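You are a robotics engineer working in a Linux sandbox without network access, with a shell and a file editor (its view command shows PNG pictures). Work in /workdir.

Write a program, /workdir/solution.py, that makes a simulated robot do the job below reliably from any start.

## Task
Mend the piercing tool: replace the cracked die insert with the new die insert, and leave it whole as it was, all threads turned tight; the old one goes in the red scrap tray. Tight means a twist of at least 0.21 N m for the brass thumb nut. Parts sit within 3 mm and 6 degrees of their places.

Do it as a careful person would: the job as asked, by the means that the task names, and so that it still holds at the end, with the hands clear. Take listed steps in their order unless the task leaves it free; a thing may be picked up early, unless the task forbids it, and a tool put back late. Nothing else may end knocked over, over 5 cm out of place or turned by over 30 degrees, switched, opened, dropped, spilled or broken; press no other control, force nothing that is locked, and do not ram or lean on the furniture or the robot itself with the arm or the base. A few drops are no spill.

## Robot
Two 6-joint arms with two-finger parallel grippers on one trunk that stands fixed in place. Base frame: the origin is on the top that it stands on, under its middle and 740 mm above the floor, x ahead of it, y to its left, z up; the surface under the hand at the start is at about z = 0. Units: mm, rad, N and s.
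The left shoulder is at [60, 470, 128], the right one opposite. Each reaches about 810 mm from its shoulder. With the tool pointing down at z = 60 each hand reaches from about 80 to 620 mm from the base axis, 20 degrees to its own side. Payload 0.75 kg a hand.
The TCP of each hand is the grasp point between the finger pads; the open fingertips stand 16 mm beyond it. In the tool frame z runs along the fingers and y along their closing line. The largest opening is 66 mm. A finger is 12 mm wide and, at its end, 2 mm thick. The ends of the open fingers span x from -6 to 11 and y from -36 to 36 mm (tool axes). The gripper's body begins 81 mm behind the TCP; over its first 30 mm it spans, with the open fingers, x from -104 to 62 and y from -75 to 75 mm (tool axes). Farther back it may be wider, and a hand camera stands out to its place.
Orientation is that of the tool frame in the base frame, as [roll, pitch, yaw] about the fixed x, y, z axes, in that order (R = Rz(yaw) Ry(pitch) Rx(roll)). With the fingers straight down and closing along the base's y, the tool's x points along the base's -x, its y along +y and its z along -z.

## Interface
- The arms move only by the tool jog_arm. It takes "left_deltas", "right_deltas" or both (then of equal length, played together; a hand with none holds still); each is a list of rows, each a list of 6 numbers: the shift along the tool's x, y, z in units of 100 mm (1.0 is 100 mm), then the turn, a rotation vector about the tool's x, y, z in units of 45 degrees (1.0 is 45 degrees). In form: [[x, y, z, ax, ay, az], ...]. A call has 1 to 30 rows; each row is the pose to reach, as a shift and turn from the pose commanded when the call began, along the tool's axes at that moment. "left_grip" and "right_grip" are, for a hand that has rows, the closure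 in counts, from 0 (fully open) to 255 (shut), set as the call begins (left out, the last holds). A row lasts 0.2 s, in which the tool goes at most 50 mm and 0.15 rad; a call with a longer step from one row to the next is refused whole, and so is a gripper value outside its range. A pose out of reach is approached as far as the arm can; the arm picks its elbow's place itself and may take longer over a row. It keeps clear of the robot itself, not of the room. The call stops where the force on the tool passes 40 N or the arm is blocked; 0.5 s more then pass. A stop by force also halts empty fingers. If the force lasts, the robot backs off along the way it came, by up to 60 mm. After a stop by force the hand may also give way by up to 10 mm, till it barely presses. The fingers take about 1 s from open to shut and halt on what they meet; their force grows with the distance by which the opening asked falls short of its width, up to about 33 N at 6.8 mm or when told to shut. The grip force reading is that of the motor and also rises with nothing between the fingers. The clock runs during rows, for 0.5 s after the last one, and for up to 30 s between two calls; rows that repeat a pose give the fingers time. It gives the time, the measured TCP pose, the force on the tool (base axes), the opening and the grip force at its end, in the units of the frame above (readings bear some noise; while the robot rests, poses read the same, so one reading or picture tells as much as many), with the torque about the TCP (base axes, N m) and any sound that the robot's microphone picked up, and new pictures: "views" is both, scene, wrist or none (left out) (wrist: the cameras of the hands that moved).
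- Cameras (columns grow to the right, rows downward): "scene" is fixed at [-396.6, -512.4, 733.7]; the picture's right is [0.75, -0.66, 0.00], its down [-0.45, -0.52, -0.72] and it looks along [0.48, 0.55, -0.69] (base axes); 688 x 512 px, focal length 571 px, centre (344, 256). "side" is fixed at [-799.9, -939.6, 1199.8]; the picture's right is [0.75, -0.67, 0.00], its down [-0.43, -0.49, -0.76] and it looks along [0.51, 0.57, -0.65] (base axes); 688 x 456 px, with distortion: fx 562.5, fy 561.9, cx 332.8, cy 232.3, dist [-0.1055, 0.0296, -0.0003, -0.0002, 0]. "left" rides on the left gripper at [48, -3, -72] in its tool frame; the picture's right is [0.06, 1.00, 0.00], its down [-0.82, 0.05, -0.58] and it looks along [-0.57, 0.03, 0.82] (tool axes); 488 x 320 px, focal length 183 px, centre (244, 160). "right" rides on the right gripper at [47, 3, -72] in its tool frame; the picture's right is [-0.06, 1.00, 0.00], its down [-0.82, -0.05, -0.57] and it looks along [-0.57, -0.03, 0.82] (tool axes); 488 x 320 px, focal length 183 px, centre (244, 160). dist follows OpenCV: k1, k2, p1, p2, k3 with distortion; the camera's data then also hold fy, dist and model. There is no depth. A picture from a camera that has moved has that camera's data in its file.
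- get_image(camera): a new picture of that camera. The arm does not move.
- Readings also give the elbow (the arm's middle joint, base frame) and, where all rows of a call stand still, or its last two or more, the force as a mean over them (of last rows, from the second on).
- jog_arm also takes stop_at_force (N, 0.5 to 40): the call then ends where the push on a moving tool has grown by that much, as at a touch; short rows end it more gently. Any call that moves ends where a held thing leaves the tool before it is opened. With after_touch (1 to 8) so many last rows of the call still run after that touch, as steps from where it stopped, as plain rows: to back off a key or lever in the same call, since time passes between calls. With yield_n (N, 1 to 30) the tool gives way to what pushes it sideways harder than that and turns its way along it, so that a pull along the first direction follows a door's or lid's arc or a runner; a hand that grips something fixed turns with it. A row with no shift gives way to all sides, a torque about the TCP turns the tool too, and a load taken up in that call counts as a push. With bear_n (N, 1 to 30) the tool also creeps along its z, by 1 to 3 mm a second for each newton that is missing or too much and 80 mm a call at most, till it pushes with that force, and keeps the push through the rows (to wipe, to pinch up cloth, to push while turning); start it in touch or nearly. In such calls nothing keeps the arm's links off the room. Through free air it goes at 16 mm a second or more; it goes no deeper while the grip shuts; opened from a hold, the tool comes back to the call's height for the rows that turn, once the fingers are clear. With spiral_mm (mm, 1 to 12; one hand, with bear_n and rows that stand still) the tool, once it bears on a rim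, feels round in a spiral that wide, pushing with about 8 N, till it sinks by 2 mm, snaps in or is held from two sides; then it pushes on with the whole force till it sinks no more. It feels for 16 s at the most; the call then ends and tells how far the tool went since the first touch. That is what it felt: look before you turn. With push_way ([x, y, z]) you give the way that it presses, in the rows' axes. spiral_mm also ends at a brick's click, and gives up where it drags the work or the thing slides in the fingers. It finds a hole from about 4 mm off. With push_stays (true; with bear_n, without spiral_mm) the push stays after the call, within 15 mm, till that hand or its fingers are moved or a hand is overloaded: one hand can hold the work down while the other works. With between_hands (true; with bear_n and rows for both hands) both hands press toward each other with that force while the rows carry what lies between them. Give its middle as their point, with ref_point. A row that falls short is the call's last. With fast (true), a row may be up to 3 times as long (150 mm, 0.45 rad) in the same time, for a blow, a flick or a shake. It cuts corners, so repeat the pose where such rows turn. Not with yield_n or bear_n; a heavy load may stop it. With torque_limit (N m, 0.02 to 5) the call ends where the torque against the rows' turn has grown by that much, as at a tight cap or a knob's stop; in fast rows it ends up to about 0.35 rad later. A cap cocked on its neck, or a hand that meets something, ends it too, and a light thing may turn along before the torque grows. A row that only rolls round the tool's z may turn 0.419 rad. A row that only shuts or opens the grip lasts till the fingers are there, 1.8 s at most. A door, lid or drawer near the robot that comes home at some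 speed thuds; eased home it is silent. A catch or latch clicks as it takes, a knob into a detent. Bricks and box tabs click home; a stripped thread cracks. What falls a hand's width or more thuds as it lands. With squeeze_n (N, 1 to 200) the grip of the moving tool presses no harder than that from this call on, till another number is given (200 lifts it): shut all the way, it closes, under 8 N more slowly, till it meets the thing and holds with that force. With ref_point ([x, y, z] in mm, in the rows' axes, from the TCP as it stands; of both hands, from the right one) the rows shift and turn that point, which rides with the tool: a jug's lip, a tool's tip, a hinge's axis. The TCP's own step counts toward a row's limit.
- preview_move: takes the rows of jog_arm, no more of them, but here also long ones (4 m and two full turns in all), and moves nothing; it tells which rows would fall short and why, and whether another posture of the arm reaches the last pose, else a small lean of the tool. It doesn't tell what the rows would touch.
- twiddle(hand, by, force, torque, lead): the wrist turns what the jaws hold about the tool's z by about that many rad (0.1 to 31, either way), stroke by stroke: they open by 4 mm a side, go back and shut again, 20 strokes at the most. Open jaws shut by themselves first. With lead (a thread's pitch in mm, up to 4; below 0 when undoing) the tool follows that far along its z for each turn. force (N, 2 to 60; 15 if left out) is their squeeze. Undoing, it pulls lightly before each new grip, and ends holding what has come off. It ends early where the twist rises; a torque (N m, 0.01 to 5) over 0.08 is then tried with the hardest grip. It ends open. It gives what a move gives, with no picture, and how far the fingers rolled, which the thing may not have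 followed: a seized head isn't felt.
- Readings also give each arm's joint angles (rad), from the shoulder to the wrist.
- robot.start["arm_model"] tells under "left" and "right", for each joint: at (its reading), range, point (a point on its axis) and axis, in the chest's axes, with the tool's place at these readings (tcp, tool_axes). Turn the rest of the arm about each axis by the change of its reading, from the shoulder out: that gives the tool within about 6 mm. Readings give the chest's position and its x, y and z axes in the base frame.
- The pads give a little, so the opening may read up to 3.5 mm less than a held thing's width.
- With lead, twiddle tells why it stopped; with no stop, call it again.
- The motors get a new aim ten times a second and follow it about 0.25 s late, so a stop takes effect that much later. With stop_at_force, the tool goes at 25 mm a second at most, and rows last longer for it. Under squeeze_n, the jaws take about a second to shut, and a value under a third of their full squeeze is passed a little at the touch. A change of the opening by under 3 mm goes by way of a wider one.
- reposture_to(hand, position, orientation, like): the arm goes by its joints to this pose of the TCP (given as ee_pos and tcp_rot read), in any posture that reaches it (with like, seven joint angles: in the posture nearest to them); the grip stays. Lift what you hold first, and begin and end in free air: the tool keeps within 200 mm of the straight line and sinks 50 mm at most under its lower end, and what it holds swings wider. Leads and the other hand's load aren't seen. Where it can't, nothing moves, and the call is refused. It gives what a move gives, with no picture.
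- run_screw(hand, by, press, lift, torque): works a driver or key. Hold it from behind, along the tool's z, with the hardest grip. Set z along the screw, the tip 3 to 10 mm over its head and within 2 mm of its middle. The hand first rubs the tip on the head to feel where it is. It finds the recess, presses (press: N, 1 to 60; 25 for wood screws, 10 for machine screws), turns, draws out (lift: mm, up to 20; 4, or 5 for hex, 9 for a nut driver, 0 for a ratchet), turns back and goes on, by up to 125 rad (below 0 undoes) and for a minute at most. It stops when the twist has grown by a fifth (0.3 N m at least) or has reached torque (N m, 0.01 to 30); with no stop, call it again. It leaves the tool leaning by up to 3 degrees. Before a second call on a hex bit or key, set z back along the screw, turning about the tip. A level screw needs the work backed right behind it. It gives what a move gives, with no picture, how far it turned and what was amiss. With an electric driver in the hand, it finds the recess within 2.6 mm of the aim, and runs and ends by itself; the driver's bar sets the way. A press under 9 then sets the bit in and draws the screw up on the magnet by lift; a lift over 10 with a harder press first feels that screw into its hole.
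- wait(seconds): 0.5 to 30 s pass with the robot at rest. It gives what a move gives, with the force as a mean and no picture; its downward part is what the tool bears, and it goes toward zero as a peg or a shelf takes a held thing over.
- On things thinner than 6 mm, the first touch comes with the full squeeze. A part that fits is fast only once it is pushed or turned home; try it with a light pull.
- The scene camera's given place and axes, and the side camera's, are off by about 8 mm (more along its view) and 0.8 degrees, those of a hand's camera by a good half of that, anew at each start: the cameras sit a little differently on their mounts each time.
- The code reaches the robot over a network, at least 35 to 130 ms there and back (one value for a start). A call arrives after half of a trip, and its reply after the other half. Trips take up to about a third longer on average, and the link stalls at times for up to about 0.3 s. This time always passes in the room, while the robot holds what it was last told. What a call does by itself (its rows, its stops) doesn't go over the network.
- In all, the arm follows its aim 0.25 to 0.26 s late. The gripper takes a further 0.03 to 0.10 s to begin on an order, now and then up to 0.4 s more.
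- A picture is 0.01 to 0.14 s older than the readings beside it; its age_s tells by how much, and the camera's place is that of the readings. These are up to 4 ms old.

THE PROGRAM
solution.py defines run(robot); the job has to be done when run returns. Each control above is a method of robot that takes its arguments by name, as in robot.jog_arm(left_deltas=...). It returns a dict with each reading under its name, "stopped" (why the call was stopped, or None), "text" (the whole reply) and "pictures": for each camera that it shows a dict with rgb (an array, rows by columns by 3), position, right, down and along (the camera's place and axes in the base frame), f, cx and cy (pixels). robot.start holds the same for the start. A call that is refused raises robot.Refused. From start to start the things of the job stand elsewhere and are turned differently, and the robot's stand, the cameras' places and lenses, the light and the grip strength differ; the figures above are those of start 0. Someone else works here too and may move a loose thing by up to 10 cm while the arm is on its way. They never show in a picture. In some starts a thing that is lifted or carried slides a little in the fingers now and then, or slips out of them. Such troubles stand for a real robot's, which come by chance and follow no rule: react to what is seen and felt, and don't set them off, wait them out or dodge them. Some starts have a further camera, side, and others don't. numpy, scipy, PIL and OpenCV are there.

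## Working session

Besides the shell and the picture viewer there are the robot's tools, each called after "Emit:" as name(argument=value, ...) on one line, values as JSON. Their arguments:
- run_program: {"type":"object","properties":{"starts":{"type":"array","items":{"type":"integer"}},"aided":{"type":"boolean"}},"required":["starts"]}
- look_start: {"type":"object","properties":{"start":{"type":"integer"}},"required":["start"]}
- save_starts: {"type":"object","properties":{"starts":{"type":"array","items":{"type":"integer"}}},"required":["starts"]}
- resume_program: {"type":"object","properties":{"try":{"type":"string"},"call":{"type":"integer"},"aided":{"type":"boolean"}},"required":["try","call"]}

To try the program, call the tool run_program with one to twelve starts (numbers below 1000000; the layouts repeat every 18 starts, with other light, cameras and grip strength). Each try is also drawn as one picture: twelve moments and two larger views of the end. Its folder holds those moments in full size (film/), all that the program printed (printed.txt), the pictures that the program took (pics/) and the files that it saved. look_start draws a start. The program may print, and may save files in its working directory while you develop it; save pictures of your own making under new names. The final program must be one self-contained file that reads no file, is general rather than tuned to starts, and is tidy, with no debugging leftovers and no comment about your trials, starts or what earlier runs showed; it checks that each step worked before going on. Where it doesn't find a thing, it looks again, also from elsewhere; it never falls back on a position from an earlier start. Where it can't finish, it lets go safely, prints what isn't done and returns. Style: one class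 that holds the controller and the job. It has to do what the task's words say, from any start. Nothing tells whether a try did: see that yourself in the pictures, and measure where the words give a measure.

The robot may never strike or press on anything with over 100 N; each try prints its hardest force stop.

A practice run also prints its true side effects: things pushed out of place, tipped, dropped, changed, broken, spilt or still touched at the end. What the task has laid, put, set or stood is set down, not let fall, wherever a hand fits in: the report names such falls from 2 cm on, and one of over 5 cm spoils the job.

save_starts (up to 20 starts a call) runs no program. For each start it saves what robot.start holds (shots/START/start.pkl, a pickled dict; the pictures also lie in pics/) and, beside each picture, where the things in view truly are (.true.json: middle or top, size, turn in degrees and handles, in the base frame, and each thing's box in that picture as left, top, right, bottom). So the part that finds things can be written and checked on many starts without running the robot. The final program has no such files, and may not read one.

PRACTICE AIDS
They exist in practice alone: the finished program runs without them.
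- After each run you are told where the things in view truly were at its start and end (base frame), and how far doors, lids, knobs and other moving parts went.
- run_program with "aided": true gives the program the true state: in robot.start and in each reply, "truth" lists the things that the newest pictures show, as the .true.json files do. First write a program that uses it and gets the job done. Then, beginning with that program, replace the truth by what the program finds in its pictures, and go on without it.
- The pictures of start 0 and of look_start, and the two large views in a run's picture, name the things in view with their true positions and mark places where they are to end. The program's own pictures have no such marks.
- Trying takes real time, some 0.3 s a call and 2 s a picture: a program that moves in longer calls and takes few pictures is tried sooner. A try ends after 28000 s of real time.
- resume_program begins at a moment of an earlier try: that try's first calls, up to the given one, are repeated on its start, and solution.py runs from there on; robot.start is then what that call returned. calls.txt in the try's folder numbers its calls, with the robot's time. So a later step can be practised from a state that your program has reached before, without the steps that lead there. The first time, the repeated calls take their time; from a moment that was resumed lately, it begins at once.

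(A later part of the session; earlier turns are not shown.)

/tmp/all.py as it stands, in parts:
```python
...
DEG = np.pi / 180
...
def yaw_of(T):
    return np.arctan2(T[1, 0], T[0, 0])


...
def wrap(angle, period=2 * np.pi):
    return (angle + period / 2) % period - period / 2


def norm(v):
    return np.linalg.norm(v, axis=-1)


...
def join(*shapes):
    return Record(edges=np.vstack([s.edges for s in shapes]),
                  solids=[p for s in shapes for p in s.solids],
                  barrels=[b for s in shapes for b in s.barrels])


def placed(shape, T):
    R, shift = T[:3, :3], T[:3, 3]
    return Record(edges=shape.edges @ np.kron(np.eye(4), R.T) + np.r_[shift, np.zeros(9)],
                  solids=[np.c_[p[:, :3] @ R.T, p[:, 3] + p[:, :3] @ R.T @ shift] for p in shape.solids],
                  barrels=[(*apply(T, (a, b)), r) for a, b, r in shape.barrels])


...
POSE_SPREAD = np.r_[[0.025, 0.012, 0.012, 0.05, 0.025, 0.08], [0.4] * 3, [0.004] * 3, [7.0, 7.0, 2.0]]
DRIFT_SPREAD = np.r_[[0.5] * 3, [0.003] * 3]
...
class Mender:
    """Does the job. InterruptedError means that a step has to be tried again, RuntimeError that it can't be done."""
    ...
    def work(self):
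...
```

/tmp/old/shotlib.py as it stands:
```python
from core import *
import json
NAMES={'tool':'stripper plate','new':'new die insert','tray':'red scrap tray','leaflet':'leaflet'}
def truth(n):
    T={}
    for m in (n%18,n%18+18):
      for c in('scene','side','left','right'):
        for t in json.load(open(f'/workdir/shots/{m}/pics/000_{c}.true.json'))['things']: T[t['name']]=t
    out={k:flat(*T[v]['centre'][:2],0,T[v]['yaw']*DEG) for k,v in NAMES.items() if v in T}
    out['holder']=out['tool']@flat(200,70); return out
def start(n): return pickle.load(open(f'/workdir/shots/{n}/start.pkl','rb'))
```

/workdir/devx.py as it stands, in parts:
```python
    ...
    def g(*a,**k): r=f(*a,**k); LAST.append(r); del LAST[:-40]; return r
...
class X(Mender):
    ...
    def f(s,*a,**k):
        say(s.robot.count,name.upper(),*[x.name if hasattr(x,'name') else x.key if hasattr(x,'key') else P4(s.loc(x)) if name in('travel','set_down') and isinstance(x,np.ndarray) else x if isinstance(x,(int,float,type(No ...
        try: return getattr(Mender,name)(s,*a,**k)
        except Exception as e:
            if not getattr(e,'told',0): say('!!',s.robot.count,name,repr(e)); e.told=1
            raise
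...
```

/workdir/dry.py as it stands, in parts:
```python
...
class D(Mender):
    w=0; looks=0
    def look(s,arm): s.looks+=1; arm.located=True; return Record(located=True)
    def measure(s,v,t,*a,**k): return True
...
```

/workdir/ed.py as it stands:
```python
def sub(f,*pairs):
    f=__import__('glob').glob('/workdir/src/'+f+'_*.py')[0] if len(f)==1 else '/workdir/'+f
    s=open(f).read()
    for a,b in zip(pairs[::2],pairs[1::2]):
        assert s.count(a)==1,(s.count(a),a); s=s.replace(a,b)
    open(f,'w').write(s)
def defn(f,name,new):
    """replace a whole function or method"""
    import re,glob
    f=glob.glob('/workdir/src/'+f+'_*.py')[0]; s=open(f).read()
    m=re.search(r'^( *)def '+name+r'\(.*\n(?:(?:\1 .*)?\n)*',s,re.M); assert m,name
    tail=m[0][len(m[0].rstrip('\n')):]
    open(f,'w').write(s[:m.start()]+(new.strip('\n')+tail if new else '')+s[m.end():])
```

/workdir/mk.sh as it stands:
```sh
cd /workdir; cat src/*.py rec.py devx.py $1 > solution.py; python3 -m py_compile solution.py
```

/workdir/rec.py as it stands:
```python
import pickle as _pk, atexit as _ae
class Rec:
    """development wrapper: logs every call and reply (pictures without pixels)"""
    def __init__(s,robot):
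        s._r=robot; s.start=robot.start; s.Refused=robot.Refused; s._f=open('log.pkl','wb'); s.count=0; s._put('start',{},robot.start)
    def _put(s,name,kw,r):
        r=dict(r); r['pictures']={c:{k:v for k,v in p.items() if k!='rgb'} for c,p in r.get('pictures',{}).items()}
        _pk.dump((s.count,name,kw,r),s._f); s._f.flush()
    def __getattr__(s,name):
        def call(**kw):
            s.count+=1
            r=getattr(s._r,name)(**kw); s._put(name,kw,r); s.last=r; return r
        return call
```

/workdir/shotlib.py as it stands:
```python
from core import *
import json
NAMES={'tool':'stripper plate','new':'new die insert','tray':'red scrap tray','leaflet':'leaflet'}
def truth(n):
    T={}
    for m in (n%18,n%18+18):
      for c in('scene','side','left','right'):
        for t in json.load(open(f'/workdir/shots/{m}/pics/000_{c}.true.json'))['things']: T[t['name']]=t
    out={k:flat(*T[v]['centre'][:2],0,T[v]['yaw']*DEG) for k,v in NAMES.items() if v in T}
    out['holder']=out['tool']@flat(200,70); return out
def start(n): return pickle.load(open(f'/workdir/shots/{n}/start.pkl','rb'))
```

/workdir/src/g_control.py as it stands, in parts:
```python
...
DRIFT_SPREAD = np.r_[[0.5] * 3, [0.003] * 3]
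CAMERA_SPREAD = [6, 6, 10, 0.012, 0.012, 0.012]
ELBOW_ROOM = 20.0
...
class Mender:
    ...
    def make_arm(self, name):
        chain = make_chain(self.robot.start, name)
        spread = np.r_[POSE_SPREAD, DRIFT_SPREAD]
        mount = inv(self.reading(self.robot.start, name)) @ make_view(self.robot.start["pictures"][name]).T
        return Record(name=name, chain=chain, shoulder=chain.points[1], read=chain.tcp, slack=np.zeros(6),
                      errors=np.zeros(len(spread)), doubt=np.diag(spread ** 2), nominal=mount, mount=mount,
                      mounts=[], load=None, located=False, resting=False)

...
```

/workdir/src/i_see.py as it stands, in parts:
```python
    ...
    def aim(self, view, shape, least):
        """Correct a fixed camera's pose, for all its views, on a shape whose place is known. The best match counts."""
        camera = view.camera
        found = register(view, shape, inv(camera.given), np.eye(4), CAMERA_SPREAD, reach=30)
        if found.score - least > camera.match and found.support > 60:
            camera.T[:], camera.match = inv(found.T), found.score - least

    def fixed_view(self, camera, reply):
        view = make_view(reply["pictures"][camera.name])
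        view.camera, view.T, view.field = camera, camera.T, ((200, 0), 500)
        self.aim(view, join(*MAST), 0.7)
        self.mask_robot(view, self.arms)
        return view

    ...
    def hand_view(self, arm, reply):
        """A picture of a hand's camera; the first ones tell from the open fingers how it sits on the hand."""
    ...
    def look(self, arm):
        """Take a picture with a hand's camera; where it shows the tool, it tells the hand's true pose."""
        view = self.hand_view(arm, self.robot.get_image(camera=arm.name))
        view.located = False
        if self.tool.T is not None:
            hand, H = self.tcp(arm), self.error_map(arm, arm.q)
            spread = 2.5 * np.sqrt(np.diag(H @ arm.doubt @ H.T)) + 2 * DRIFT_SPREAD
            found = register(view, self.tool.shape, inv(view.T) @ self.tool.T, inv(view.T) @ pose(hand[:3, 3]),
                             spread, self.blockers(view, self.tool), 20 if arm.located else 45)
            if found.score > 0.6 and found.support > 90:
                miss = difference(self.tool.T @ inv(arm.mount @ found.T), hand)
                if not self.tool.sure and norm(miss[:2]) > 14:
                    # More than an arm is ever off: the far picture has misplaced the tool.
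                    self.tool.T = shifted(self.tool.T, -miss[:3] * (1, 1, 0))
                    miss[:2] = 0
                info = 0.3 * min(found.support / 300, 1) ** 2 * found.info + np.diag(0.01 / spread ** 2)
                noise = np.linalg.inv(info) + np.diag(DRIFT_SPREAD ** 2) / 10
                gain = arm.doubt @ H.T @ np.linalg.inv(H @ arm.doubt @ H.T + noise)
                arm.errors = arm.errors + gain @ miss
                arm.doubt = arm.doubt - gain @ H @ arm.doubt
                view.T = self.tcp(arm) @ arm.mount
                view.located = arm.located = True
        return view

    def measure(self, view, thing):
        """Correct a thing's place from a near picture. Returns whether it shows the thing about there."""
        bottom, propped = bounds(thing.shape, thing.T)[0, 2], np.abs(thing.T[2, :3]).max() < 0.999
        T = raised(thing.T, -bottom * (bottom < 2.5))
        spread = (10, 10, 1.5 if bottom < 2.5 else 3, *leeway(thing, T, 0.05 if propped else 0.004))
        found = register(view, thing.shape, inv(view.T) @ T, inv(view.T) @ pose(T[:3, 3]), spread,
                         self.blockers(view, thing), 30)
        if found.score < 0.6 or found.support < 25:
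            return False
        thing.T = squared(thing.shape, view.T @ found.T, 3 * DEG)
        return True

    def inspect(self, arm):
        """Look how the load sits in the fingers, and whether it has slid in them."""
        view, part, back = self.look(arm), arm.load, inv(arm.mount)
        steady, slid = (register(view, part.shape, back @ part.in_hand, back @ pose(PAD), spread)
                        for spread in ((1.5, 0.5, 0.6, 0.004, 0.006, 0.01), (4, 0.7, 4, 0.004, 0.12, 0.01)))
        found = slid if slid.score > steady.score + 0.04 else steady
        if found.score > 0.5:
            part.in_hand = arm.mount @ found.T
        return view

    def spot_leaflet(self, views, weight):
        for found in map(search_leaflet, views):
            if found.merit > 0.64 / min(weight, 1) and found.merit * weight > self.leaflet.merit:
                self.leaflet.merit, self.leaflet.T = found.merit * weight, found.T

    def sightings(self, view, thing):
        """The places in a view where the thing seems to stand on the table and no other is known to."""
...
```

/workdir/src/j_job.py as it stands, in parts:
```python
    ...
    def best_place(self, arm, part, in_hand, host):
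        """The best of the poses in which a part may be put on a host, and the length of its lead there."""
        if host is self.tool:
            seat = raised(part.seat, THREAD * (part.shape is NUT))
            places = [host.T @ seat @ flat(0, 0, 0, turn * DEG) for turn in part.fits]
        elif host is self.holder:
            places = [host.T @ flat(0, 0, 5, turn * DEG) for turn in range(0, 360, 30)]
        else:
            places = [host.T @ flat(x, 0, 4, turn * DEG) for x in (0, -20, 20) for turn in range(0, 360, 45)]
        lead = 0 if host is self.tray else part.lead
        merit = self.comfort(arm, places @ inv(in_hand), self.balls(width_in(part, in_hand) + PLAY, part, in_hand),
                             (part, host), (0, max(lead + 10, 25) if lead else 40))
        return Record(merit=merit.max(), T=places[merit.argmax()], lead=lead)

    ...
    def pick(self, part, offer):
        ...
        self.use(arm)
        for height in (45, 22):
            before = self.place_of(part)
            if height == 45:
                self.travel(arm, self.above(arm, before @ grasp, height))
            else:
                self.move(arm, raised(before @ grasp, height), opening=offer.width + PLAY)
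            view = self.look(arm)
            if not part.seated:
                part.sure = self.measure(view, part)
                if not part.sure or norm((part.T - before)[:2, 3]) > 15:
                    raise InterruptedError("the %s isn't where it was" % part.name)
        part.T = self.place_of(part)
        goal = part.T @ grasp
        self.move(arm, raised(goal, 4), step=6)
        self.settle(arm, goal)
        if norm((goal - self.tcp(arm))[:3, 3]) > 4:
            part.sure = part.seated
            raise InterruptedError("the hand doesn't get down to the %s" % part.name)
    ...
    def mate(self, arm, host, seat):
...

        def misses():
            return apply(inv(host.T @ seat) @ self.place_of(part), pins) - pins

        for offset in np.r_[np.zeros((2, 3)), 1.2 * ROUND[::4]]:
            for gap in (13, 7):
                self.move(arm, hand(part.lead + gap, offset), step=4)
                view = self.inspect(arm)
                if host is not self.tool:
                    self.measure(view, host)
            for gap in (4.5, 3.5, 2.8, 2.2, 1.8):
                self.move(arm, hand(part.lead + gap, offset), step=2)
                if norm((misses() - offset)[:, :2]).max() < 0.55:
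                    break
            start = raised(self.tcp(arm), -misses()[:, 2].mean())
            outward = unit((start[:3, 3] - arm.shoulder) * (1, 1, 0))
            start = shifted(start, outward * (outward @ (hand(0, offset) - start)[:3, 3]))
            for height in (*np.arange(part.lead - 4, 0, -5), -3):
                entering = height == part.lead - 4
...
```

```bash
cd /workdir && python3 - <<'E'
from ed import *
sub('g','''        spread = np.r_[POSE_SPREAD, DRIFT_SPREAD]
''','','errors=np.zeros(len(spread)), doubt=np.diag(spread ** 2), nominal=mount, mount=mount,','errors=0 * ERROR_SPREAD, doubt=np.diag(ERROR_SPREAD ** 2), nominal=mount, mount=mount,',
'''np.diag(
                (1 - keep ** 2) * np.r_[POSE_SPREAD, DRIFT_SPREAD] ** 2)''','np.diag((1 - keep ** 2) * ERROR_SPREAD ** 2)',
'CAMERA_SPREAD =','ERROR_SPREAD = np.r_[POSE_SPREAD, DRIFT_SPREAD]\nCAMERA_SPREAD =')
sub('i','''        view.located = False
''','''        view.located, view.match = False, 0.0
''','''            if found.score > 0.6 and found.support > 90:
''','''            view.match = found.score
            if found.score > 0.6 and found.support > 90:
''','''    def measure(self, view, thing):''','''    def confirm(self, arm, view):
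        """Before a hand goes down on the tool, its picture has to match the tool; else its pose is found anew."""
        if view.match < 0.6:
            arm.located, arm.doubt = False, np.diag(ERROR_SPREAD ** 2)
            raise InterruptedError("the %s hand's camera doesn't show the tool where it should be" % arm.name)

    def measure(self, view, thing):''')
sub('j','''            if not part.seated:
                part.sure = self.measure(view, part)
''','''            if part.seated:
                self.confirm(arm, view)
            else:
                part.sure = self.measure(view, part)
''','''                if host is not self.tool:
                    self.measure(view, host)
''','''                if host is self.tool:
                    self.confirm(arm, view)
                else:
                    self.measure(view, host)
''','''41))
        self.look(arm)
''','''41))
        self.confirm(arm, self.look(arm))
''')
sub('dry.py','return Record(located=True)','return Record(located=True,match=1)')
E
cat > t51.py <<'E'
from shotlib import *
import sys
from multiprocessing import Pool
cv2.setNumThreads(1)
def job(n):
    s=start(n); t=truth(n); m=Mender(Record(start=s)); V=[m.fixed_view(c,s) for c in m.cameras]
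    m.spot_leaflet(V,1.0); m.spot_leaflet([m.hand_view(a,s) for a in m.arms],.9)
    o='%3d L%-2d'%(n,n%18)+' '.join('%.2f(%2.0f)'%(c.match,norm((c.T-c.given)[:3,3])) for c in m.cameras)
    for k in ('tool','tray','holder','new'):
        th=getattr(m,k); R=sorted([f for v in ([v for v in V if v.camera.match] or V if k=='tool' else V) for f in m.sightings(v,th)],key=lambda f:-f.merit); d=[norm((f.T-t[k])[:2,3]) for f in R]; g=[i for i,x in enumerate(d) if x<50]
        o+=' | '+k[:2]+(' #%d %2.0f %.2f'%(g[0],d[g[0]],R[g[0]].merit) if g else ' -- of %d   '%len(R))
        th.T=t[k]; th.sure=True
        if k=='tool':
            D=[v for v in V if v.camera.match<.1]
            for v in D: m.aim(v,placed(m.tool.shape,m.tool.T),.6)
            m.spot_leaflet([v for v in D if v.camera.match],1.05)
    if m.leaflet.T is None: o+=' | no leaflet'
    elif 'leaflet' in t: o+=' | leaf %.2f %.0f %.0f'%(m.leaflet.merit,norm((m.leaflet.T-t['leaflet'])[:2,3]),wrap(yaw_of(m.leaflet.T)-yaw_of(t['leaflet']))/DEG)
    else: o+=' | leaf? %.2f %s'%(m.leaflet.merit,m.leaflet.T[:2,3].round())
    return o
for o in Pool(2).imap(job,[int(a) for a in sys.argv[1:]] or range(200,239)): print(o,flush=True)
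E
OMP_NUM_THREADS=1 timeout 570 python3 t51.py
```

```text
200 L2 0.05(14) 0.11(19) | to #0  7 0.91 | tr #0  4 0.93 | ho #0  2 0.96 | ne #0  1 0.99 | leaf 0.89 5 -0
201 L3 0.10(18) 0.09(14) | to #0  3 0.90 | tr #0  3 0.76 | ho #0  5 0.98 | ne #0  6 0.99 | leaf 0.82 6 -0
202 L4 0.04( 5) 0.05(11) | to #0  2 0.87 | tr #0  3 0.86 | ho #0  1 0.98 | ne #0  2 0.97 | leaf 0.91 4 1
203 L5 0.05(12) 0.04(10) | to #0  2 0.88 | tr #0  2 0.82 | ho #0  1 1.00 | ne #0  1 1.00 | leaf 0.85 4 -1
204 L6 0.07(10) 0.05(20) | to #0  4 0.88 | tr #0  3 0.82 | ho #0  2 0.97 | ne #0  2 0.98 | leaf 0.88 10 1
205 L7 0.07( 7) 0.08(13) | to #0  2 0.92 | tr #0  2 0.83 | ho #0  2 1.00 | ne #0  2 0.98 | leaf 0.86 2 -0
206 L8 0.04(11) 0.12( 8) | to #0  0 0.91 | tr #0  3 0.88 | ho #0  1 0.97 | ne -- of 2    | leaf 0.90 6 -0
207 L9 0.11( 8) 0.00( 6) | to #0  1 0.87 | tr #0  1 0.95 | ho #0  1 0.98 | ne #0  1 1.00 | leaf 0.87 6 -1
208 L100.06(27) 0.02( 7) | to #0  3 0.85 | tr #0  1 0.71 | ho #0  1 1.00 | ne #0  0 0.96 | leaf 0.90 13 -0
209 L110.08(19) 0.01(20) | to #0  2 0.92 | tr #0  1 0.83 | ho #0  1 0.97 | ne #0  3 0.99 | leaf 0.88 8 -0
210 L120.10( 9) 0.07( 9) | to #0  1 0.89 | tr #0  3 0.75 | ho #0  2 0.97 | ne #0  3 0.97 | leaf 0.90 3 0
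211 L130.06(18) 0.00( 0) | to #0  3 0.93 | tr #0  3 0.84 | ho #0  2 0.99 | ne #0  1 0.95 | leaf 0.82 1 -1
212 L140.08(12) 0.08(12) | to #0  1 0.85 | tr #0  1 0.76 | ho #0  1 0.98 | ne #0  2 0.99 | leaf 0.85 2 -1
213 L150.09(14) 0.12(22) | to #0  2 0.92 | tr #0  1 0.89 | ho #0  2 0.97 | ne #0  3 0.98 | leaf? 0.79 [-201.   43.]
214 L160.00( 0) 0.06( 8) | to #0  2 0.88 | tr #0  1 0.86 | ho #0  1 0.98 | ne #0  1 0.98 | leaf 0.82 4 -1
215 L170.08(14) 0.00( 7) | to #0  1 0.88 | tr #0  3 0.71 | ho #0  1 0.96 | ne #0  1 0.97 | leaf 0.84 5 -1
216 L0 0.07(14) 0.06(10) | to #0  1 0.90 | tr #0  1 0.86 | ho #0  2 0.99 | ne #0  4 0.99 | leaf 0.85 4 1
217 L1 0.06(25) 0.06( 5) | to #0  1 0.89 | tr #0  2 0.84 | ho #0  1 0.98 | ne #0  2 0.96 | leaf? 0.81 [-187.    7.]
218 L2 0.11( 7) 0.09(20) | to #0  4 0.91 | tr #0  3 0.82 | ho #0  7 0.98 | ne #0  1 0.97 | leaf 0.93 3 -0
219 L3 0.09( 6) 0.08( 8) | to #0  0 0.88 | tr #0  2 0.86 | ho #0  2 0.97 | ne #0  2 0.84 | leaf 0.87 5 -0
220 L4 0.00( 0) 0.07(10) | to #0  2 0.90 | tr #0  1 0.93 | ho #0  1 0.97 | ne #0  0 1.00 | leaf 0.90 7 0
221 L5 0.00( 0) 0.05( 9) | to #0  0 0.85 | tr #0  1 0.84 | ho #0  1 0.97 | ne #0  0 0.96 | leaf 0.85 4 -1
222 L6 0.06( 8) 0.05(18) | to #0  1 0.89 | tr #0  1 0.90 | ho #0  1 1.00 | ne #0  1 1.00 | leaf 0.86 5 0
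223 L7 0.07( 9) 0.06(13) | to #0  5 0.87 | tr #0  3 0.83 | ho #0  2 1.00 | ne #0  2 0.98 | leaf 0.87 2 -1
224 L8 0.09(14) 0.05( 6) | to #0  0 0.91 | tr #0  0 0.77 | ho #0  1 0.96 | ne #0  2 1.00 | leaf 0.89 11 0
225 L9 0.02( 5) 0.10(10) | to #0  3 0.90 | tr #0  2 0.91 | ho #0  3 1.00 | ne #0  2 0.97 | leaf 0.88 5 -1
226 L100.05(13) 0.10(22) | to #0  4 0.92 | tr #0  3 0.93 | ho #0  1 1.00 | ne #0  1 0.98 | leaf 0.90 4 -0
227 L110.06(10) 0.00( 0) | to #0  5 0.90 | tr #0  3 0.93 | ho #0  1 1.00 | ne #0  3 1.00 | leaf 0.83 3 -1
228 L120.05(13) 0.08( 2) | to #0  2 0.91 | tr #0  4 0.79 | ho #0  0 0.93 | ne #0  3 0.98 | leaf 0.89 5 -0
229 L130.09(12) 0.11(10) | to #0  1 0.91 | tr #0  2 0.82 | ho #0  2 0.98 | ne #0  1 0.96 | leaf 0.84 4 0
230 L140.06(10) 0.09( 3) | to #0  4 0.92 | tr #0  1 0.80 | ho #0  0 0.97 | ne #0  2 1.00 | leaf 0.90 7 -0
231 L150.05(29) 0.10( 2) | to #0  2 0.95 | tr #0  3 0.87 | ho #0  2 0.96 | ne #0  2 0.92 | leaf? 0.85 [-192.   51.]
232 L160.00( 0) 0.08( 7) | to -- of 1    | tr #0  4 0.84 | ho #0  2 0.96 | ne #0  2 0.92 | leaf 0.85 3 -0
233 L170.05(11) 0.05(13) | to #0  0 0.84 | tr #0  2 0.82 | ho #0  1 0.98 | ne #0  0 1.00 | leaf 0.78 2 -0
234 L0 0.08(14) 0.04(12) | to #0  1 0.92 | tr #0  1 0.89 | ho #0  1 0.99 | ne #0  3 0.94 | leaf 0.85 2 1
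235 L1 0.06(12) 0.14( 8) | to #0  0 0.88 | tr #0  2 0.82 | ho #0  2 0.98 | ne #0  2 1.00 | leaf? 0.76 [-191.    3.]
236 L2 0.06(19) 0.08(13) | to #0  2 0.93 | tr #0  1 0.73 | ho #0  2 1.00 | ne #0  1 0.98 | leaf 0.87 1 -1
237 L3 0.13(13) 0.08(11) | to #0  2 0.93 | tr #0  5 0.86 | ho #0  5 0.97 | ne #0  5 0.99 | leaf 0.89 2 -0
238 L4 0.09(17) 0.11( 1) | to #0  4 0.93 | tr #0  2 0.90 | ho -- of 2    | ne #0  1 0.98 | leaf 0.88 9 1
```

```bash
cd /workdir && for d in shots/* runs/*; do ls $d/pics/*side.png >/dev/null 2>&1 || echo -n "$d "; done; echo; cat drop.py; OMP_NUM_THREADS=1 python3 dry.py 2 15
```

```text
runs/009_start17 runs/010_start17 runs/011_start17 runs/012_start17 runs/013_start17 runs/014_start17 runs/015_start17 runs/023_start47 runs/024_start47 
class Y(X):
    drop=False
    def travel(s,arm,goal):
        if not (s.drop and arm.load): return super().travel(arm,goal)
        s.drop=False; a=s.tcp(arm); u=s.rng.choice([0,s.rng.uniform(0,.5),s.rng.uniform(.3,1),s.rng.uniform(.5,1)]); lean=s.rng.choice([0,0,-.5,-.7]) if u>.3 else 0
        T=shifted(a,u*(goal-a)[:3,3]*(1,1,0)); T[2,3]=max(a[2,3],goal[2,3],112)+12*(lean!=0); T2=T@pose(turn=(0,lean,0))
        if s.comfort(arm,[T2],s.present_balls(arm))[0]>132: T=T2
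        elif s.comfort(arm,[T],s.present_balls(arm))[0]<125: T=goal
        super().travel(arm,T); say('!! DROP',arm.load.name,'%.2f %.1f'%(u,lean),P4(s.loc(T)))
        s.grip(arm,66); s.grip(arm,0); s.grip(arm,0)
    def work(s):
        s.rng=np.random.default_rng(int(abs(s.robot.start['left_ee_pos'][0]*1000+s.robot.start['right_ee_pos'][1]*10)))
        S=list(s.steps())
        for step in [S[i] for i in (0,1,-2,1,2,2,2,3,4,4,5,6)]:
            s.drop=len(step)>2
            if s.drop and hasattr(step[2],'lost'): continue
            try: s.persist(*step[1:]); say('!! OK',step[0],s.true(step[2]) if len(step)>2 else '')
            except Exception as e:
                say('!! FAIL',step[0],repr(e),_tb.format_exc() if not isinstance(e,RuntimeError) else '')
                if len(step)<3 or step[2] is s.plate or step[2] is s.old or any(a.load for a in s.arms): return
                step[2].T=flat(900,900); step[2].lost=1
def run(robot):
    Y(Rec(robot)).work()
 2 calls 454 rows 3859 looks 113 gap 16 21 elb 484 491 25s R:pun L:fir(-75,90) R:sec(100,105) R:str(125,-180) L:cra(-280,0) R:new R:str R:fir R:sec R:pun
15 calls 455 rows 3940 looks 113 gap 16 15 elb 518 491 21s L:pun R:fir(-100,-90) L:sec(75,-90) L:str(-25,-150) R:cra(-240,-0) L:new L:str L:fir L:sec L:pun
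```

```bash
cd /workdir && cat > noside.py <<'E'
def run(robot):
    r=Rec(robot); r.start=dict(r.start); r.start['pictures']={k:v for k,v in r.start['pictures'].items() if k!='side'}
    X(r).work()
E
./mk.sh noside.py; cp -r src src_027
```

```text
(no output)
```

Emit:
run_program(starts=[21,90,206,214,215,217,220,221,227,231,232,238], aided=true)

```text
start 21: the program ran to its end; ended at 1438 s after 694 calls; force stops 0; side effects: none; picture: runs/029_start21/film.png
truly, at the start (base frame, mm): new die insert middle [23.0, -293.0, 9.0], turned 58.0 degrees; stripper plate middle [130.0, 0.0, 53.0], turned -90.0 degrees; piercing punch middle [130.0, 0.0, 68.0], turned -90.0 degrees; spacer bush middle [130.0, 55.0, 36.0], turned -90.0 degrees; spacer bush middle [130.0, -55.0, 36.0], turned -90.0 degrees; brass thumb nut middle [130.0, 55.0, 67.0], turned -90.0 degrees; brass thumb nut middle [130.0, -55.0, 67.0], turned -90.0 degrees; cracked die insert middle [130.0, 0.0, 34.0], turned -90.0 degrees; scrap tray top [130.0, 260.0, 4.0], turned -90.0 degrees; leaflet middle [394.0, 80.0, 133.0], turned -88.0 degrees; red scrap tray middle [130.0, 260.0, 15.0], turned -90.0 degrees
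truly, at the end (base frame, mm): new die insert middle [130.0, 0.0, 34.0], turned 90.0 degrees; stripper plate middle [130.0, -1.0, 53.0], turned -90.0 degrees; piercing punch middle [130.0, 0.0, 68.0], turned -90.0 degrees; spacer bush middle [130.0, 55.0, 36.0], turned -90.0 degrees; spacer bush middle [130.0, -55.0, 36.0], turned -90.0 degrees; brass thumb nut middle [130.0, 55.0, 67.0], turned -91.0 degrees; brass thumb nut middle [130.0, -55.0, 67.0], turned -89.0 degrees; cracked die insert middle [130.0, 240.0, 13.0], turned -91.0 degrees; scrap tray top [130.0, 260.0, 4.0], turned -90.0 degrees; red scrap tray middle [130.0, 260.0, 15.0], turned -90.0 degrees; leaflet middle [394.0, 80.0, 133.0], turned -88.0 degrees

start 90: the program ran to its end; ended at 1373 s after 654 calls; force stops 0; side effects: none; picture: runs/029_start90/film.png
truly, at the start (base frame, mm): new die insert middle [9.0, -334.0, 9.0], turned -44.0 degrees; stripper plate middle [130.0, 0.0, 53.0], turned -90.0 degrees; piercing punch middle [130.0, 0.0, 68.0], turned -90.0 degrees; spacer bush middle [130.0, -55.0, 36.0], turned -90.0 degrees; brass thumb nut middle [130.0, 55.0, 67.0], turned -90.0 degrees; brass thumb nut middle [130.0, -55.0, 67.0], turned -90.0 degrees; cracked die insert middle [130.0, 0.0, 34.0], turned -90.0 degrees; scrap tray top [130.0, 260.0, 4.0], turned -90.0 degrees; leaflet middle [428.0, 74.0, 133.0], turned -107.0 degrees; red scrap tray middle [130.0, 260.0, 15.0], turned -90.0 degrees
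truly, at the end (base frame, mm): new die insert middle [130.0, 0.0, 34.0], turned -90.0 degrees; stripper plate middle [130.0, -1.0, 53.0], turned -90.0 degrees; piercing punch middle [131.0, 0.0, 68.0], turned -90.0 degrees; spacer bush middle [130.0, -55.0, 36.0], turned -90.0 degrees; brass thumb nut middle [130.0, 55.0, 67.0], turned -91.0 degrees; brass thumb nut middle [130.0, -55.0, 67.0], turned -126.0 degrees; cracked die insert middle [130.0, 239.0, 13.0], turned -90.0 degrees; scrap tray top [130.0, 259.0, 4.0], turned -90.0 degrees; red scrap tray middle [130.0, 259.0, 15.0], turned -90.0 degrees; leaflet middle [428.0, 74.0, 133.0], turned -107.0 degrees
Trying again: the new die insert isn't where it was.

start 206: the program ran to its end; ended at 1395 s after 673 calls; force stops 0; side effects: none; picture: runs/029_start206/film.png
truly, at the start (base frame, mm): new die insert middle [128.0, -231.0, 9.0], turned 68.0 degrees; stripper plate middle [130.0, 0.0, 53.0], turned -90.0 degrees; piercing punch middle [130.0, 0.0, 68.0], turned -90.0 degrees; spacer bush middle [130.0, 55.0, 36.0], turned -90.0 degrees; spacer bush middle [130.0, -55.0, 36.0], turned -90.0 degrees; brass thumb nut middle [130.0, 55.0, 67.0], turned -90.0 degrees; brass thumb nut middle [130.0, -55.0, 67.0], turned -90.0 degrees; cracked die insert middle [130.0, 0.0, 34.0], turned -90.0 degrees; scrap tray top [130.0, 260.0, 4.0], turned -90.0 degrees; leaflet middle [390.0, -100.0, 133.0], turned -72.0 degrees; red scrap tray middle [130.0, 260.0, 15.0], turned -90.0 degrees
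truly, at the end (base frame, mm): new die insert middle [130.0, 0.0, 34.0], turned 90.0 degrees; stripper plate middle [130.0, -1.0, 53.0], turned -90.0 degrees; piercing punch middle [130.0, 0.0, 68.0], turned -90.0 degrees; spacer bush middle [130.0, 55.0, 36.0], turned -90.0 degrees; spacer bush middle [130.0, -55.0, 36.0], turned -90.0 degrees; brass thumb nut middle [130.0, 55.0, 67.0], turned -109.0 degrees; brass thumb nut middle [130.0, -55.0, 67.0], turned -142.0 degrees; cracked die insert middle [131.0, 238.0, 13.0], turned -90.0 degrees; scrap tray top [130.0, 259.0, 4.0], turned -90.0 degrees; leaflet middle [390.0, -100.0, 133.0], turned -72.0 degrees; red scrap tray middle [130.0, 259.0, 15.0], turned -90.0 degrees

start 214: the program ran to its end; ended at 1314 s after 678 calls; force stops 0; side effects: none; picture: runs/029_start214/film.png
truly, at the start (base frame, mm): new die insert middle [426.0, 193.0, 9.0], turned -88.0 degrees; stripper plate middle [370.0, 0.0, 53.0], turned 90.0 degrees; piercing punch middle [370.0, 0.0, 68.0], turned 90.0 degrees; spacer bush middle [370.0, 55.0, 36.0], turned 90.0 degrees; brass thumb nut middle [370.0, -55.0, 67.0], turned 90.0 degrees; brass thumb nut middle [370.0, 55.0, 67.0], turned 90.0 degrees; cracked die insert middle [370.0, 0.0, 34.0], turned 90.0 degrees; scrap tray top [370.0, -260.0, 4.0], turned 90.0 degrees; leaflet middle [184.0, -66.0, 133.0], turned 92.0 degrees; red scrap tray middle [370.0, -260.0, 15.0], turned 90.0 degrees
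truly, at the end (base frame, mm): new die insert middle [370.0, 0.0, 34.0], turned -90.0 degrees; stripper plate middle [370.0, -1.0, 53.0], turned 90.0 degrees; piercing punch middle [369.0, 0.0, 68.0], turned 91.0 degrees; spacer bush middle [370.0, 55.0, 36.0], turned 90.0 degrees; brass thumb nut middle [370.0, -55.0, 67.0], turned 50.0 degrees; brass thumb nut middle [370.0, 55.0, 67.0], turned 121.0 degrees; cracked die insert middle [371.0, -241.0, 13.0], turned 45.0 degrees; scrap tray top [370.0, -260.0, 4.0], turned 90.0 degrees; red scrap tray middle [370.0, -260.0, 15.0], turned 90.0 degrees; leaflet middle [184.0, -66.0, 133.0], turned 92.0 degrees

start 215: the program ran to its end; ended at 1631 s after 739 calls; force stops 0; side effects: none; picture: runs/029_start215/film.png
truly, at the start (base frame, mm): new die insert middle [50.0, -152.0, 9.0], turned -175.0 degrees; stripper plate middle [180.0, -50.0, 53.0], turned -90.0 degrees; piercing punch middle [180.0, -50.0, 68.0], turned -90.0 degrees; spacer bush middle [180.0, 5.0, 36.0], turned -90.0 degrees; spacer bush middle [180.0, -105.0, 36.0], turned -90.0 degrees; brass thumb nut middle [180.0, 5.0, 67.0], turned -90.0 degrees; brass thumb nut middle [180.0, -105.0, 67.0], turned -90.0 degrees; cracked die insert middle [180.0, -50.0, 34.0], turned -90.0 degrees; scrap tray top [180.0, 210.0, 4.0], turned -90.0 degrees; leaflet middle [454.0, -92.0, 133.0], turned -80.0 degrees; red scrap tray middle [180.0, 210.0, 15.0], turned -90.0 degrees
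truly, at the end (base frame, mm): new die insert middle [180.0, -50.0, 34.0], turned -91.0 degrees; stripper plate middle [181.0, -49.0, 53.0], turned -90.0 degrees; piercing punch middle [180.0, -50.0, 68.0], turned -90.0 degrees; spacer bush middle [180.0, 5.0, 36.0], turned -90.0 degrees; spacer bush middle [180.0, -105.0, 36.0], turned -90.0 degrees; brass thumb nut middle [180.0, 5.0, 67.0], turned 121.0 degrees; brass thumb nut middle [180.0, -105.0, 67.0], turned -161.0 degrees; cracked die insert middle [180.0, 229.0, 13.0], turned 135.0 degrees; scrap tray top [180.0, 210.0, 4.0], turned -90.0 degrees; red scrap tray middle [180.0, 210.0, 15.0], turned -90.0 degrees; leaflet middle [454.0, -92.0, 133.0], turned -80.0 degrees
Trying again: the cracked die insert slipped out of the fingers.
Trying again: the second thumb nut isn't where it was.

start 217: the program ran to its end; ended at 1728 s after 817 calls; force stops 0; side effects: none; picture: runs/029_start217/film.png
truly, at the start (base frame, mm): new die insert middle [217.0, 155.0, 9.0], turned -34.0 degrees; stripper plate middle [120.0, 50.0, 53.0], turned 90.0 degrees; piercing punch middle [120.0, 50.0, 68.0], turned 90.0 degrees; spacer bush middle [120.0, -5.0, 36.0], turned 90.0 degrees; spacer bush middle [120.0, 105.0, 36.0], turned 90.0 degrees; brass thumb nut middle [120.0, -5.0, 67.0], turned 90.0 degrees; brass thumb nut middle [120.0, 105.0, 67.0], turned 90.0 degrees; cracked die insert middle [120.0, 50.0, 34.0], turned 90.0 degrees; scrap tray top [120.0, -210.0, 4.0], turned 90.0 degrees; red scrap tray middle [120.0, -210.0, 15.0], turned 90.0 degrees
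truly, at the end (base frame, mm): new die insert middle [120.0, 50.0, 34.0], turned -90.0 degrees; stripper plate middle [120.0, 50.0, 53.0], turned 90.0 degrees; piercing punch middle [119.0, 50.0, 68.0], turned 91.0 degrees; spacer bush middle [120.0, -5.0, 36.0], turned 90.0 degrees; spacer bush middle [120.0, 105.0, 36.0], turned 90.0 degrees; brass thumb nut middle [120.0, -5.0, 67.0], turned -148.0 degrees; brass thumb nut middle [120.0, 105.0, 67.0], turned 90.0 degrees; cracked die insert middle [122.0, -189.0, 13.0], turned 90.0 degrees; scrap tray top [120.0, -209.0, 4.0], turned 90.0 degrees; red scrap tray middle [120.0, -209.0, 15.0], turned 90.0 degrees
Trying again: the left arm was stopped: out of reach.
Trying again: the left arm was stopped: out of reach.
Trying again: the left arm was stopped: out of reach.
Trying again: the left arm was stopped: out of reach.

start 220: the program ran to its end; ended at 1402 s after 680 calls; force stops 0; side effects: none; picture: runs/029_start220/film.png
truly, at the start (base frame, mm): new die insert middle [116.0, -321.0, 9.0], turned -167.0 degrees; stripper plate middle [130.0, 0.0, 53.0], turned -90.0 degrees; piercing punch middle [130.0, 0.0, 68.0], turned -90.0 degrees; spacer bush middle [130.0, 55.0, 36.0], turned -90.0 degrees; brass thumb nut middle [130.0, 55.0, 67.0], turned -90.0 degrees; brass thumb nut middle [130.0, -55.0, 67.0], turned -90.0 degrees; cracked die insert middle [130.0, 0.0, 34.0], turned -90.0 degrees; scrap tray top [130.0, 260.0, 4.0], turned -90.0 degrees; leaflet middle [424.0, -119.0, 133.0], turned -76.0 degrees; red scrap tray middle [130.0, 260.0, 15.0], turned -90.0 degrees
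truly, at the end (base frame, mm): new die insert middle [130.0, 0.0, 34.0], turned 90.0 degrees; stripper plate middle [130.0, 1.0, 53.0], turned -90.0 degrees; piercing punch middle [130.0, 0.0, 68.0], turned -90.0 degrees; spacer bush middle [130.0, 55.0, 36.0], turned -90.0 degrees; brass thumb nut middle [130.0, 55.0, 67.0], turned -102.0 degrees; brass thumb nut middle [130.0, -55.0, 67.0], turned -105.0 degrees; cracked die insert middle [130.0, 239.0, 13.0], turned -90.0 degrees; scrap tray top [130.0, 259.0, 4.0], turned -90.0 degrees; leaflet middle [424.0, -119.0, 133.0], turned -76.0 degrees; red scrap tray middle [130.0, 259.0, 15.0], turned -90.0 degrees
Trying again: the new die insert isn't where it was.

start 221: the program ran to its end; ended at 1347 s after 674 calls; force stops 0; side effects: none; picture: runs/029_start221/film.png
truly, at the start (base frame, mm): new die insert middle [40.0, -213.0, 9.0], turned -140.0 degrees; stripper plate middle [180.0, -50.0, 53.0], turned -90.0 degrees; piercing punch middle [180.0, -50.0, 68.0], turned -90.0 degrees; spacer bush middle [180.0, 5.0, 36.0], turned -90.0 degrees; brass thumb nut middle [180.0, 5.0, 67.0], turned -90.0 degrees; brass thumb nut middle [180.0, -105.0, 67.0], turned -90.0 degrees; cracked die insert middle [180.0, -50.0, 34.0], turned -90.0 degrees; scrap tray top [180.0, 210.0, 4.0], turned -90.0 degrees; leaflet middle [440.0, -84.0, 133.0], turned -85.0 degrees; red scrap tray middle [180.0, 210.0, 15.0], turned -90.0 degrees
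truly, at the end (base frame, mm): new die insert middle [180.0, -50.0, 34.0], turned -90.0 degrees; stripper plate middle [180.0, -50.0, 53.0], turned -90.0 degrees; piercing punch middle [179.0, -50.0, 68.0], turned -91.0 degrees; spacer bush middle [180.0, 5.0, 36.0], turned -90.0 degrees; brass thumb nut middle [180.0, 5.0, 67.0], turned -90.0 degrees; brass thumb nut middle [180.0, -105.0, 67.0], turned -102.0 degrees; cracked die insert middle [180.0, 227.0, 13.0], turned -45.0 degrees; scrap tray top [181.0, 208.0, 4.0], turned -90.0 degrees; red scrap tray middle [181.0, 208.0, 15.0], turned -90.0 degrees; leaflet middle [440.0, -84.0, 133.0], turned -85.0 degrees

start 227: the program ran to its end; ended at 1416 s after 698 calls; force stops 0; side effects: none; picture: runs/029_start227/film.png
truly, at the start (base frame, mm): new die insert middle [216.0, -300.0, 9.0], turned 139.0 degrees; stripper plate middle [180.0, 0.0, 53.0], turned -90.0 degrees; piercing punch middle [180.0, 0.0, 68.0], turned -90.0 degrees; spacer bush middle [180.0, 55.0, 36.0], turned -90.0 degrees; spacer bush middle [180.0, -55.0, 36.0], turned -90.0 degrees; brass thumb nut middle [180.0, 55.0, 67.0], turned -90.0 degrees; brass thumb nut middle [180.0, -55.0, 67.0], turned -90.0 degrees; cracked die insert middle [180.0, 0.0, 34.0], turned -90.0 degrees; scrap tray top [180.0, 260.0, 4.0], turned -90.0 degrees; leaflet middle [399.0, 28.0, 133.0], turned -101.0 degrees; red scrap tray middle [180.0, 260.0, 15.0], turned -90.0 degrees
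truly, at the end (base frame, mm): new die insert middle [180.0, 0.0, 34.0], turned -90.0 degrees; stripper plate middle [180.0, 0.0, 53.0], turned -90.0 degrees; piercing punch middle [180.0, 0.0, 68.0], turned -90.0 degrees; spacer bush middle [180.0, 55.0, 36.0], turned -90.0 degrees; spacer bush middle [180.0, -55.0, 36.0], turned -90.0 degrees; brass thumb nut middle [180.0, 55.0, 67.0], turned -131.0 degrees; brass thumb nut middle [180.0, -55.0, 67.0], turned -146.0 degrees; cracked die insert middle [180.0, 259.0, 13.0], turned -45.0 degrees; scrap tray top [180.0, 260.0, 4.0], turned -90.0 degrees; red scrap tray middle [180.0, 260.0, 15.0], turned -90.0 degrees; leaflet middle [399.0, 28.0, 133.0], turned -101.0 degrees

start 231: the program ran to its end; ended at 1419 s after 678 calls; force stops 0; side effects: none; picture: runs/029_start231/film.png
truly, at the start (base frame, mm): new die insert middle [261.0, 173.0, 9.0], turned 104.0 degrees; stripper plate middle [120.0, 50.0, 53.0], turned 90.0 degrees; piercing punch middle [120.0, 50.0, 68.0], turned 90.0 degrees; spacer bush middle [120.0, -5.0, 36.0], turned 90.0 degrees; spacer bush middle [120.0, 105.0, 36.0], turned 90.0 degrees; brass thumb nut middle [120.0, -5.0, 67.0], turned 90.0 degrees; brass thumb nut middle [120.0, 105.0, 67.0], turned 90.0 degrees; cracked die insert middle [120.0, 50.0, 34.0], turned 90.0 degrees; scrap tray top [120.0, -210.0, 4.0], turned 90.0 degrees; red scrap tray middle [120.0, -210.0, 15.0], turned 90.0 degrees
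truly, at the end (base frame, mm): new die insert middle [120.0, 50.0, 34.0], turned 90.0 degrees; stripper plate middle [120.0, 49.0, 53.0], turned 90.0 degrees; piercing punch middle [120.0, 50.0, 68.0], turned 90.0 degrees; spacer bush middle [120.0, 105.0, 36.0], turned 90.0 degrees; brass thumb nut middle [120.0, -5.0, 67.0], turned -52.0 degrees; brass thumb nut middle [120.0, 105.0, 67.0], turned 77.0 degrees; cracked die insert middle [120.0, -189.0, 13.0], turned 90.0 degrees; scrap tray top [120.0, -210.0, 4.0], turned 90.0 degrees; red scrap tray middle [120.0, -210.0, 15.0], turned 90.0 degrees

start 232: the program ran to its end; ended at 1312 s after 681 calls; force stops 0; side effects: none; picture: runs/029_start232/film.png
truly, at the start (base frame, mm): new die insert middle [426.0, 193.0, 9.0], turned -88.0 degrees; stripper plate middle [370.0, 0.0, 53.0], turned 90.0 degrees; piercing punch middle [370.0, 0.0, 68.0], turned 90.0 degrees; spacer bush middle [370.0, -55.0, 36.0], turned 90.0 degrees; spacer bush middle [370.0, 55.0, 36.0], turned 90.0 degrees; brass thumb nut middle [370.0, -55.0, 67.0], turned 90.0 degrees; brass thumb nut middle [370.0, 55.0, 67.0], turned 90.0 degrees; cracked die insert middle [370.0, 0.0, 34.0], turned 90.0 degrees; scrap tray top [370.0, -260.0, 4.0], turned 90.0 degrees; leaflet middle [184.0, -66.0, 133.0], turned 92.0 degrees; red scrap tray middle [370.0, -260.0, 15.0], turned 90.0 degrees
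truly, at the end (base frame, mm): new die insert middle [370.0, 0.0, 34.0], turned -90.0 degrees; stripper plate middle [370.0, -1.0, 53.0], turned 90.0 degrees; piercing punch middle [371.0, -1.0, 68.0], turned 91.0 degrees; spacer bush middle [370.0, -55.0, 36.0], turned 90.0 degrees; spacer bush middle [370.0, 55.0, 36.0], turned 90.0 degrees; brass thumb nut middle [370.0, -55.0, 67.0], turned 59.0 degrees; brass thumb nut middle [370.0, 55.0, 67.0], turned 59.0 degrees; cracked die insert middle [370.0, -240.0, 13.0], turned 45.0 degrees; scrap tray top [370.0, -260.0, 4.0], turned 90.0 degrees; red scrap tray middle [370.0, -260.0, 15.0], turned 90.0 degrees; leaflet middle [184.0, -66.0, 133.0], turned 92.0 degrees

start 238: the program ran to its end; ended at 235 s after 65 calls; force stops 0; side effects: pierce punch is still touched; picture: runs/029_start238/film.png
truly, at the start (base frame, mm): new die insert middle [116.0, -321.0, 9.0], turned -167.0 degrees; stripper plate middle [130.0, 0.0, 53.0], turned -90.0 degrees; piercing punch middle [130.0, 0.0, 68.0], turned -90.0 degrees; spacer bush middle [130.0, 55.0, 36.0], turned -90.0 degrees; spacer bush middle [130.0, -55.0, 36.0], turned -90.0 degrees; brass thumb nut middle [130.0, 55.0, 67.0], turned -90.0 degrees; brass thumb nut middle [130.0, -55.0, 67.0], turned -90.0 degrees; cracked die insert middle [130.0, 0.0, 34.0], turned -90.0 degrees; scrap tray top [130.0, 260.0, 4.0], turned -90.0 degrees; leaflet middle [424.0, -119.0, 133.0], turned -76.0 degrees; red scrap tray middle [130.0, 260.0, 15.0], turned -90.0 degrees
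truly, at the end (base frame, mm): new die insert middle [116.0, -321.0, 9.0], turned -167.0 degrees; stripper plate middle [130.0, 0.0, 53.0], turned -90.0 degrees; piercing punch middle [373.0, -395.0, 169.0], turned -136.0 degrees; spacer bush middle [130.0, 55.0, 36.0], turned -90.0 degrees; spacer bush middle [130.0, -55.0, 36.0], turned -90.0 degrees; brass thumb nut middle [130.0, 55.0, 67.0], turned -90.0 degrees; brass thumb nut middle [130.0, -55.0, 67.0], turned -90.0 degrees; cracked die insert middle [130.0, 0.0, 34.0], turned -90.0 degrees; scrap tray top [130.0, 260.0, 4.0], turned -90.0 degrees; leaflet middle [424.0, -119.0, 133.0], turned -76.0 degrees; red scrap tray middle [130.0, 260.0, 15.0], turned -90.0 degrees
Trying again: there is no room to put the punch.
Trying again: there is no room to put the punch.
Trying again: there is no room to put the punch.
Trying again: there is no room to put the punch.
Trying again: there is no room to put the punch.
Trying again: there is no room to put the punch.
Trying again: there is no room to put the punch.
Trying again: there is no room to put the punch.
Stopped, because a step keeps failing. Not done: take the punch out; take off the first thumb nut; take off the second thumb nut; take the stripper plate off; put the cracked insert in the scrap tray; fit the new die insert; fit the stripper plate; fit the first thumb nut; fit the second thumb nut; fit the punch; draw the hands back.
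Trying again: there is no room to put the punch.
Trying again: there is no room to put the punch.
Trying again: there is no room to put the punch.
Trying again: there is no room to put the punch.
Trying again: there is no room to put the punch.
Trying again: there is no room to put the punch.
Trying again: there is no room to put the punch.
Trying again: there is no room to put the punch.
```

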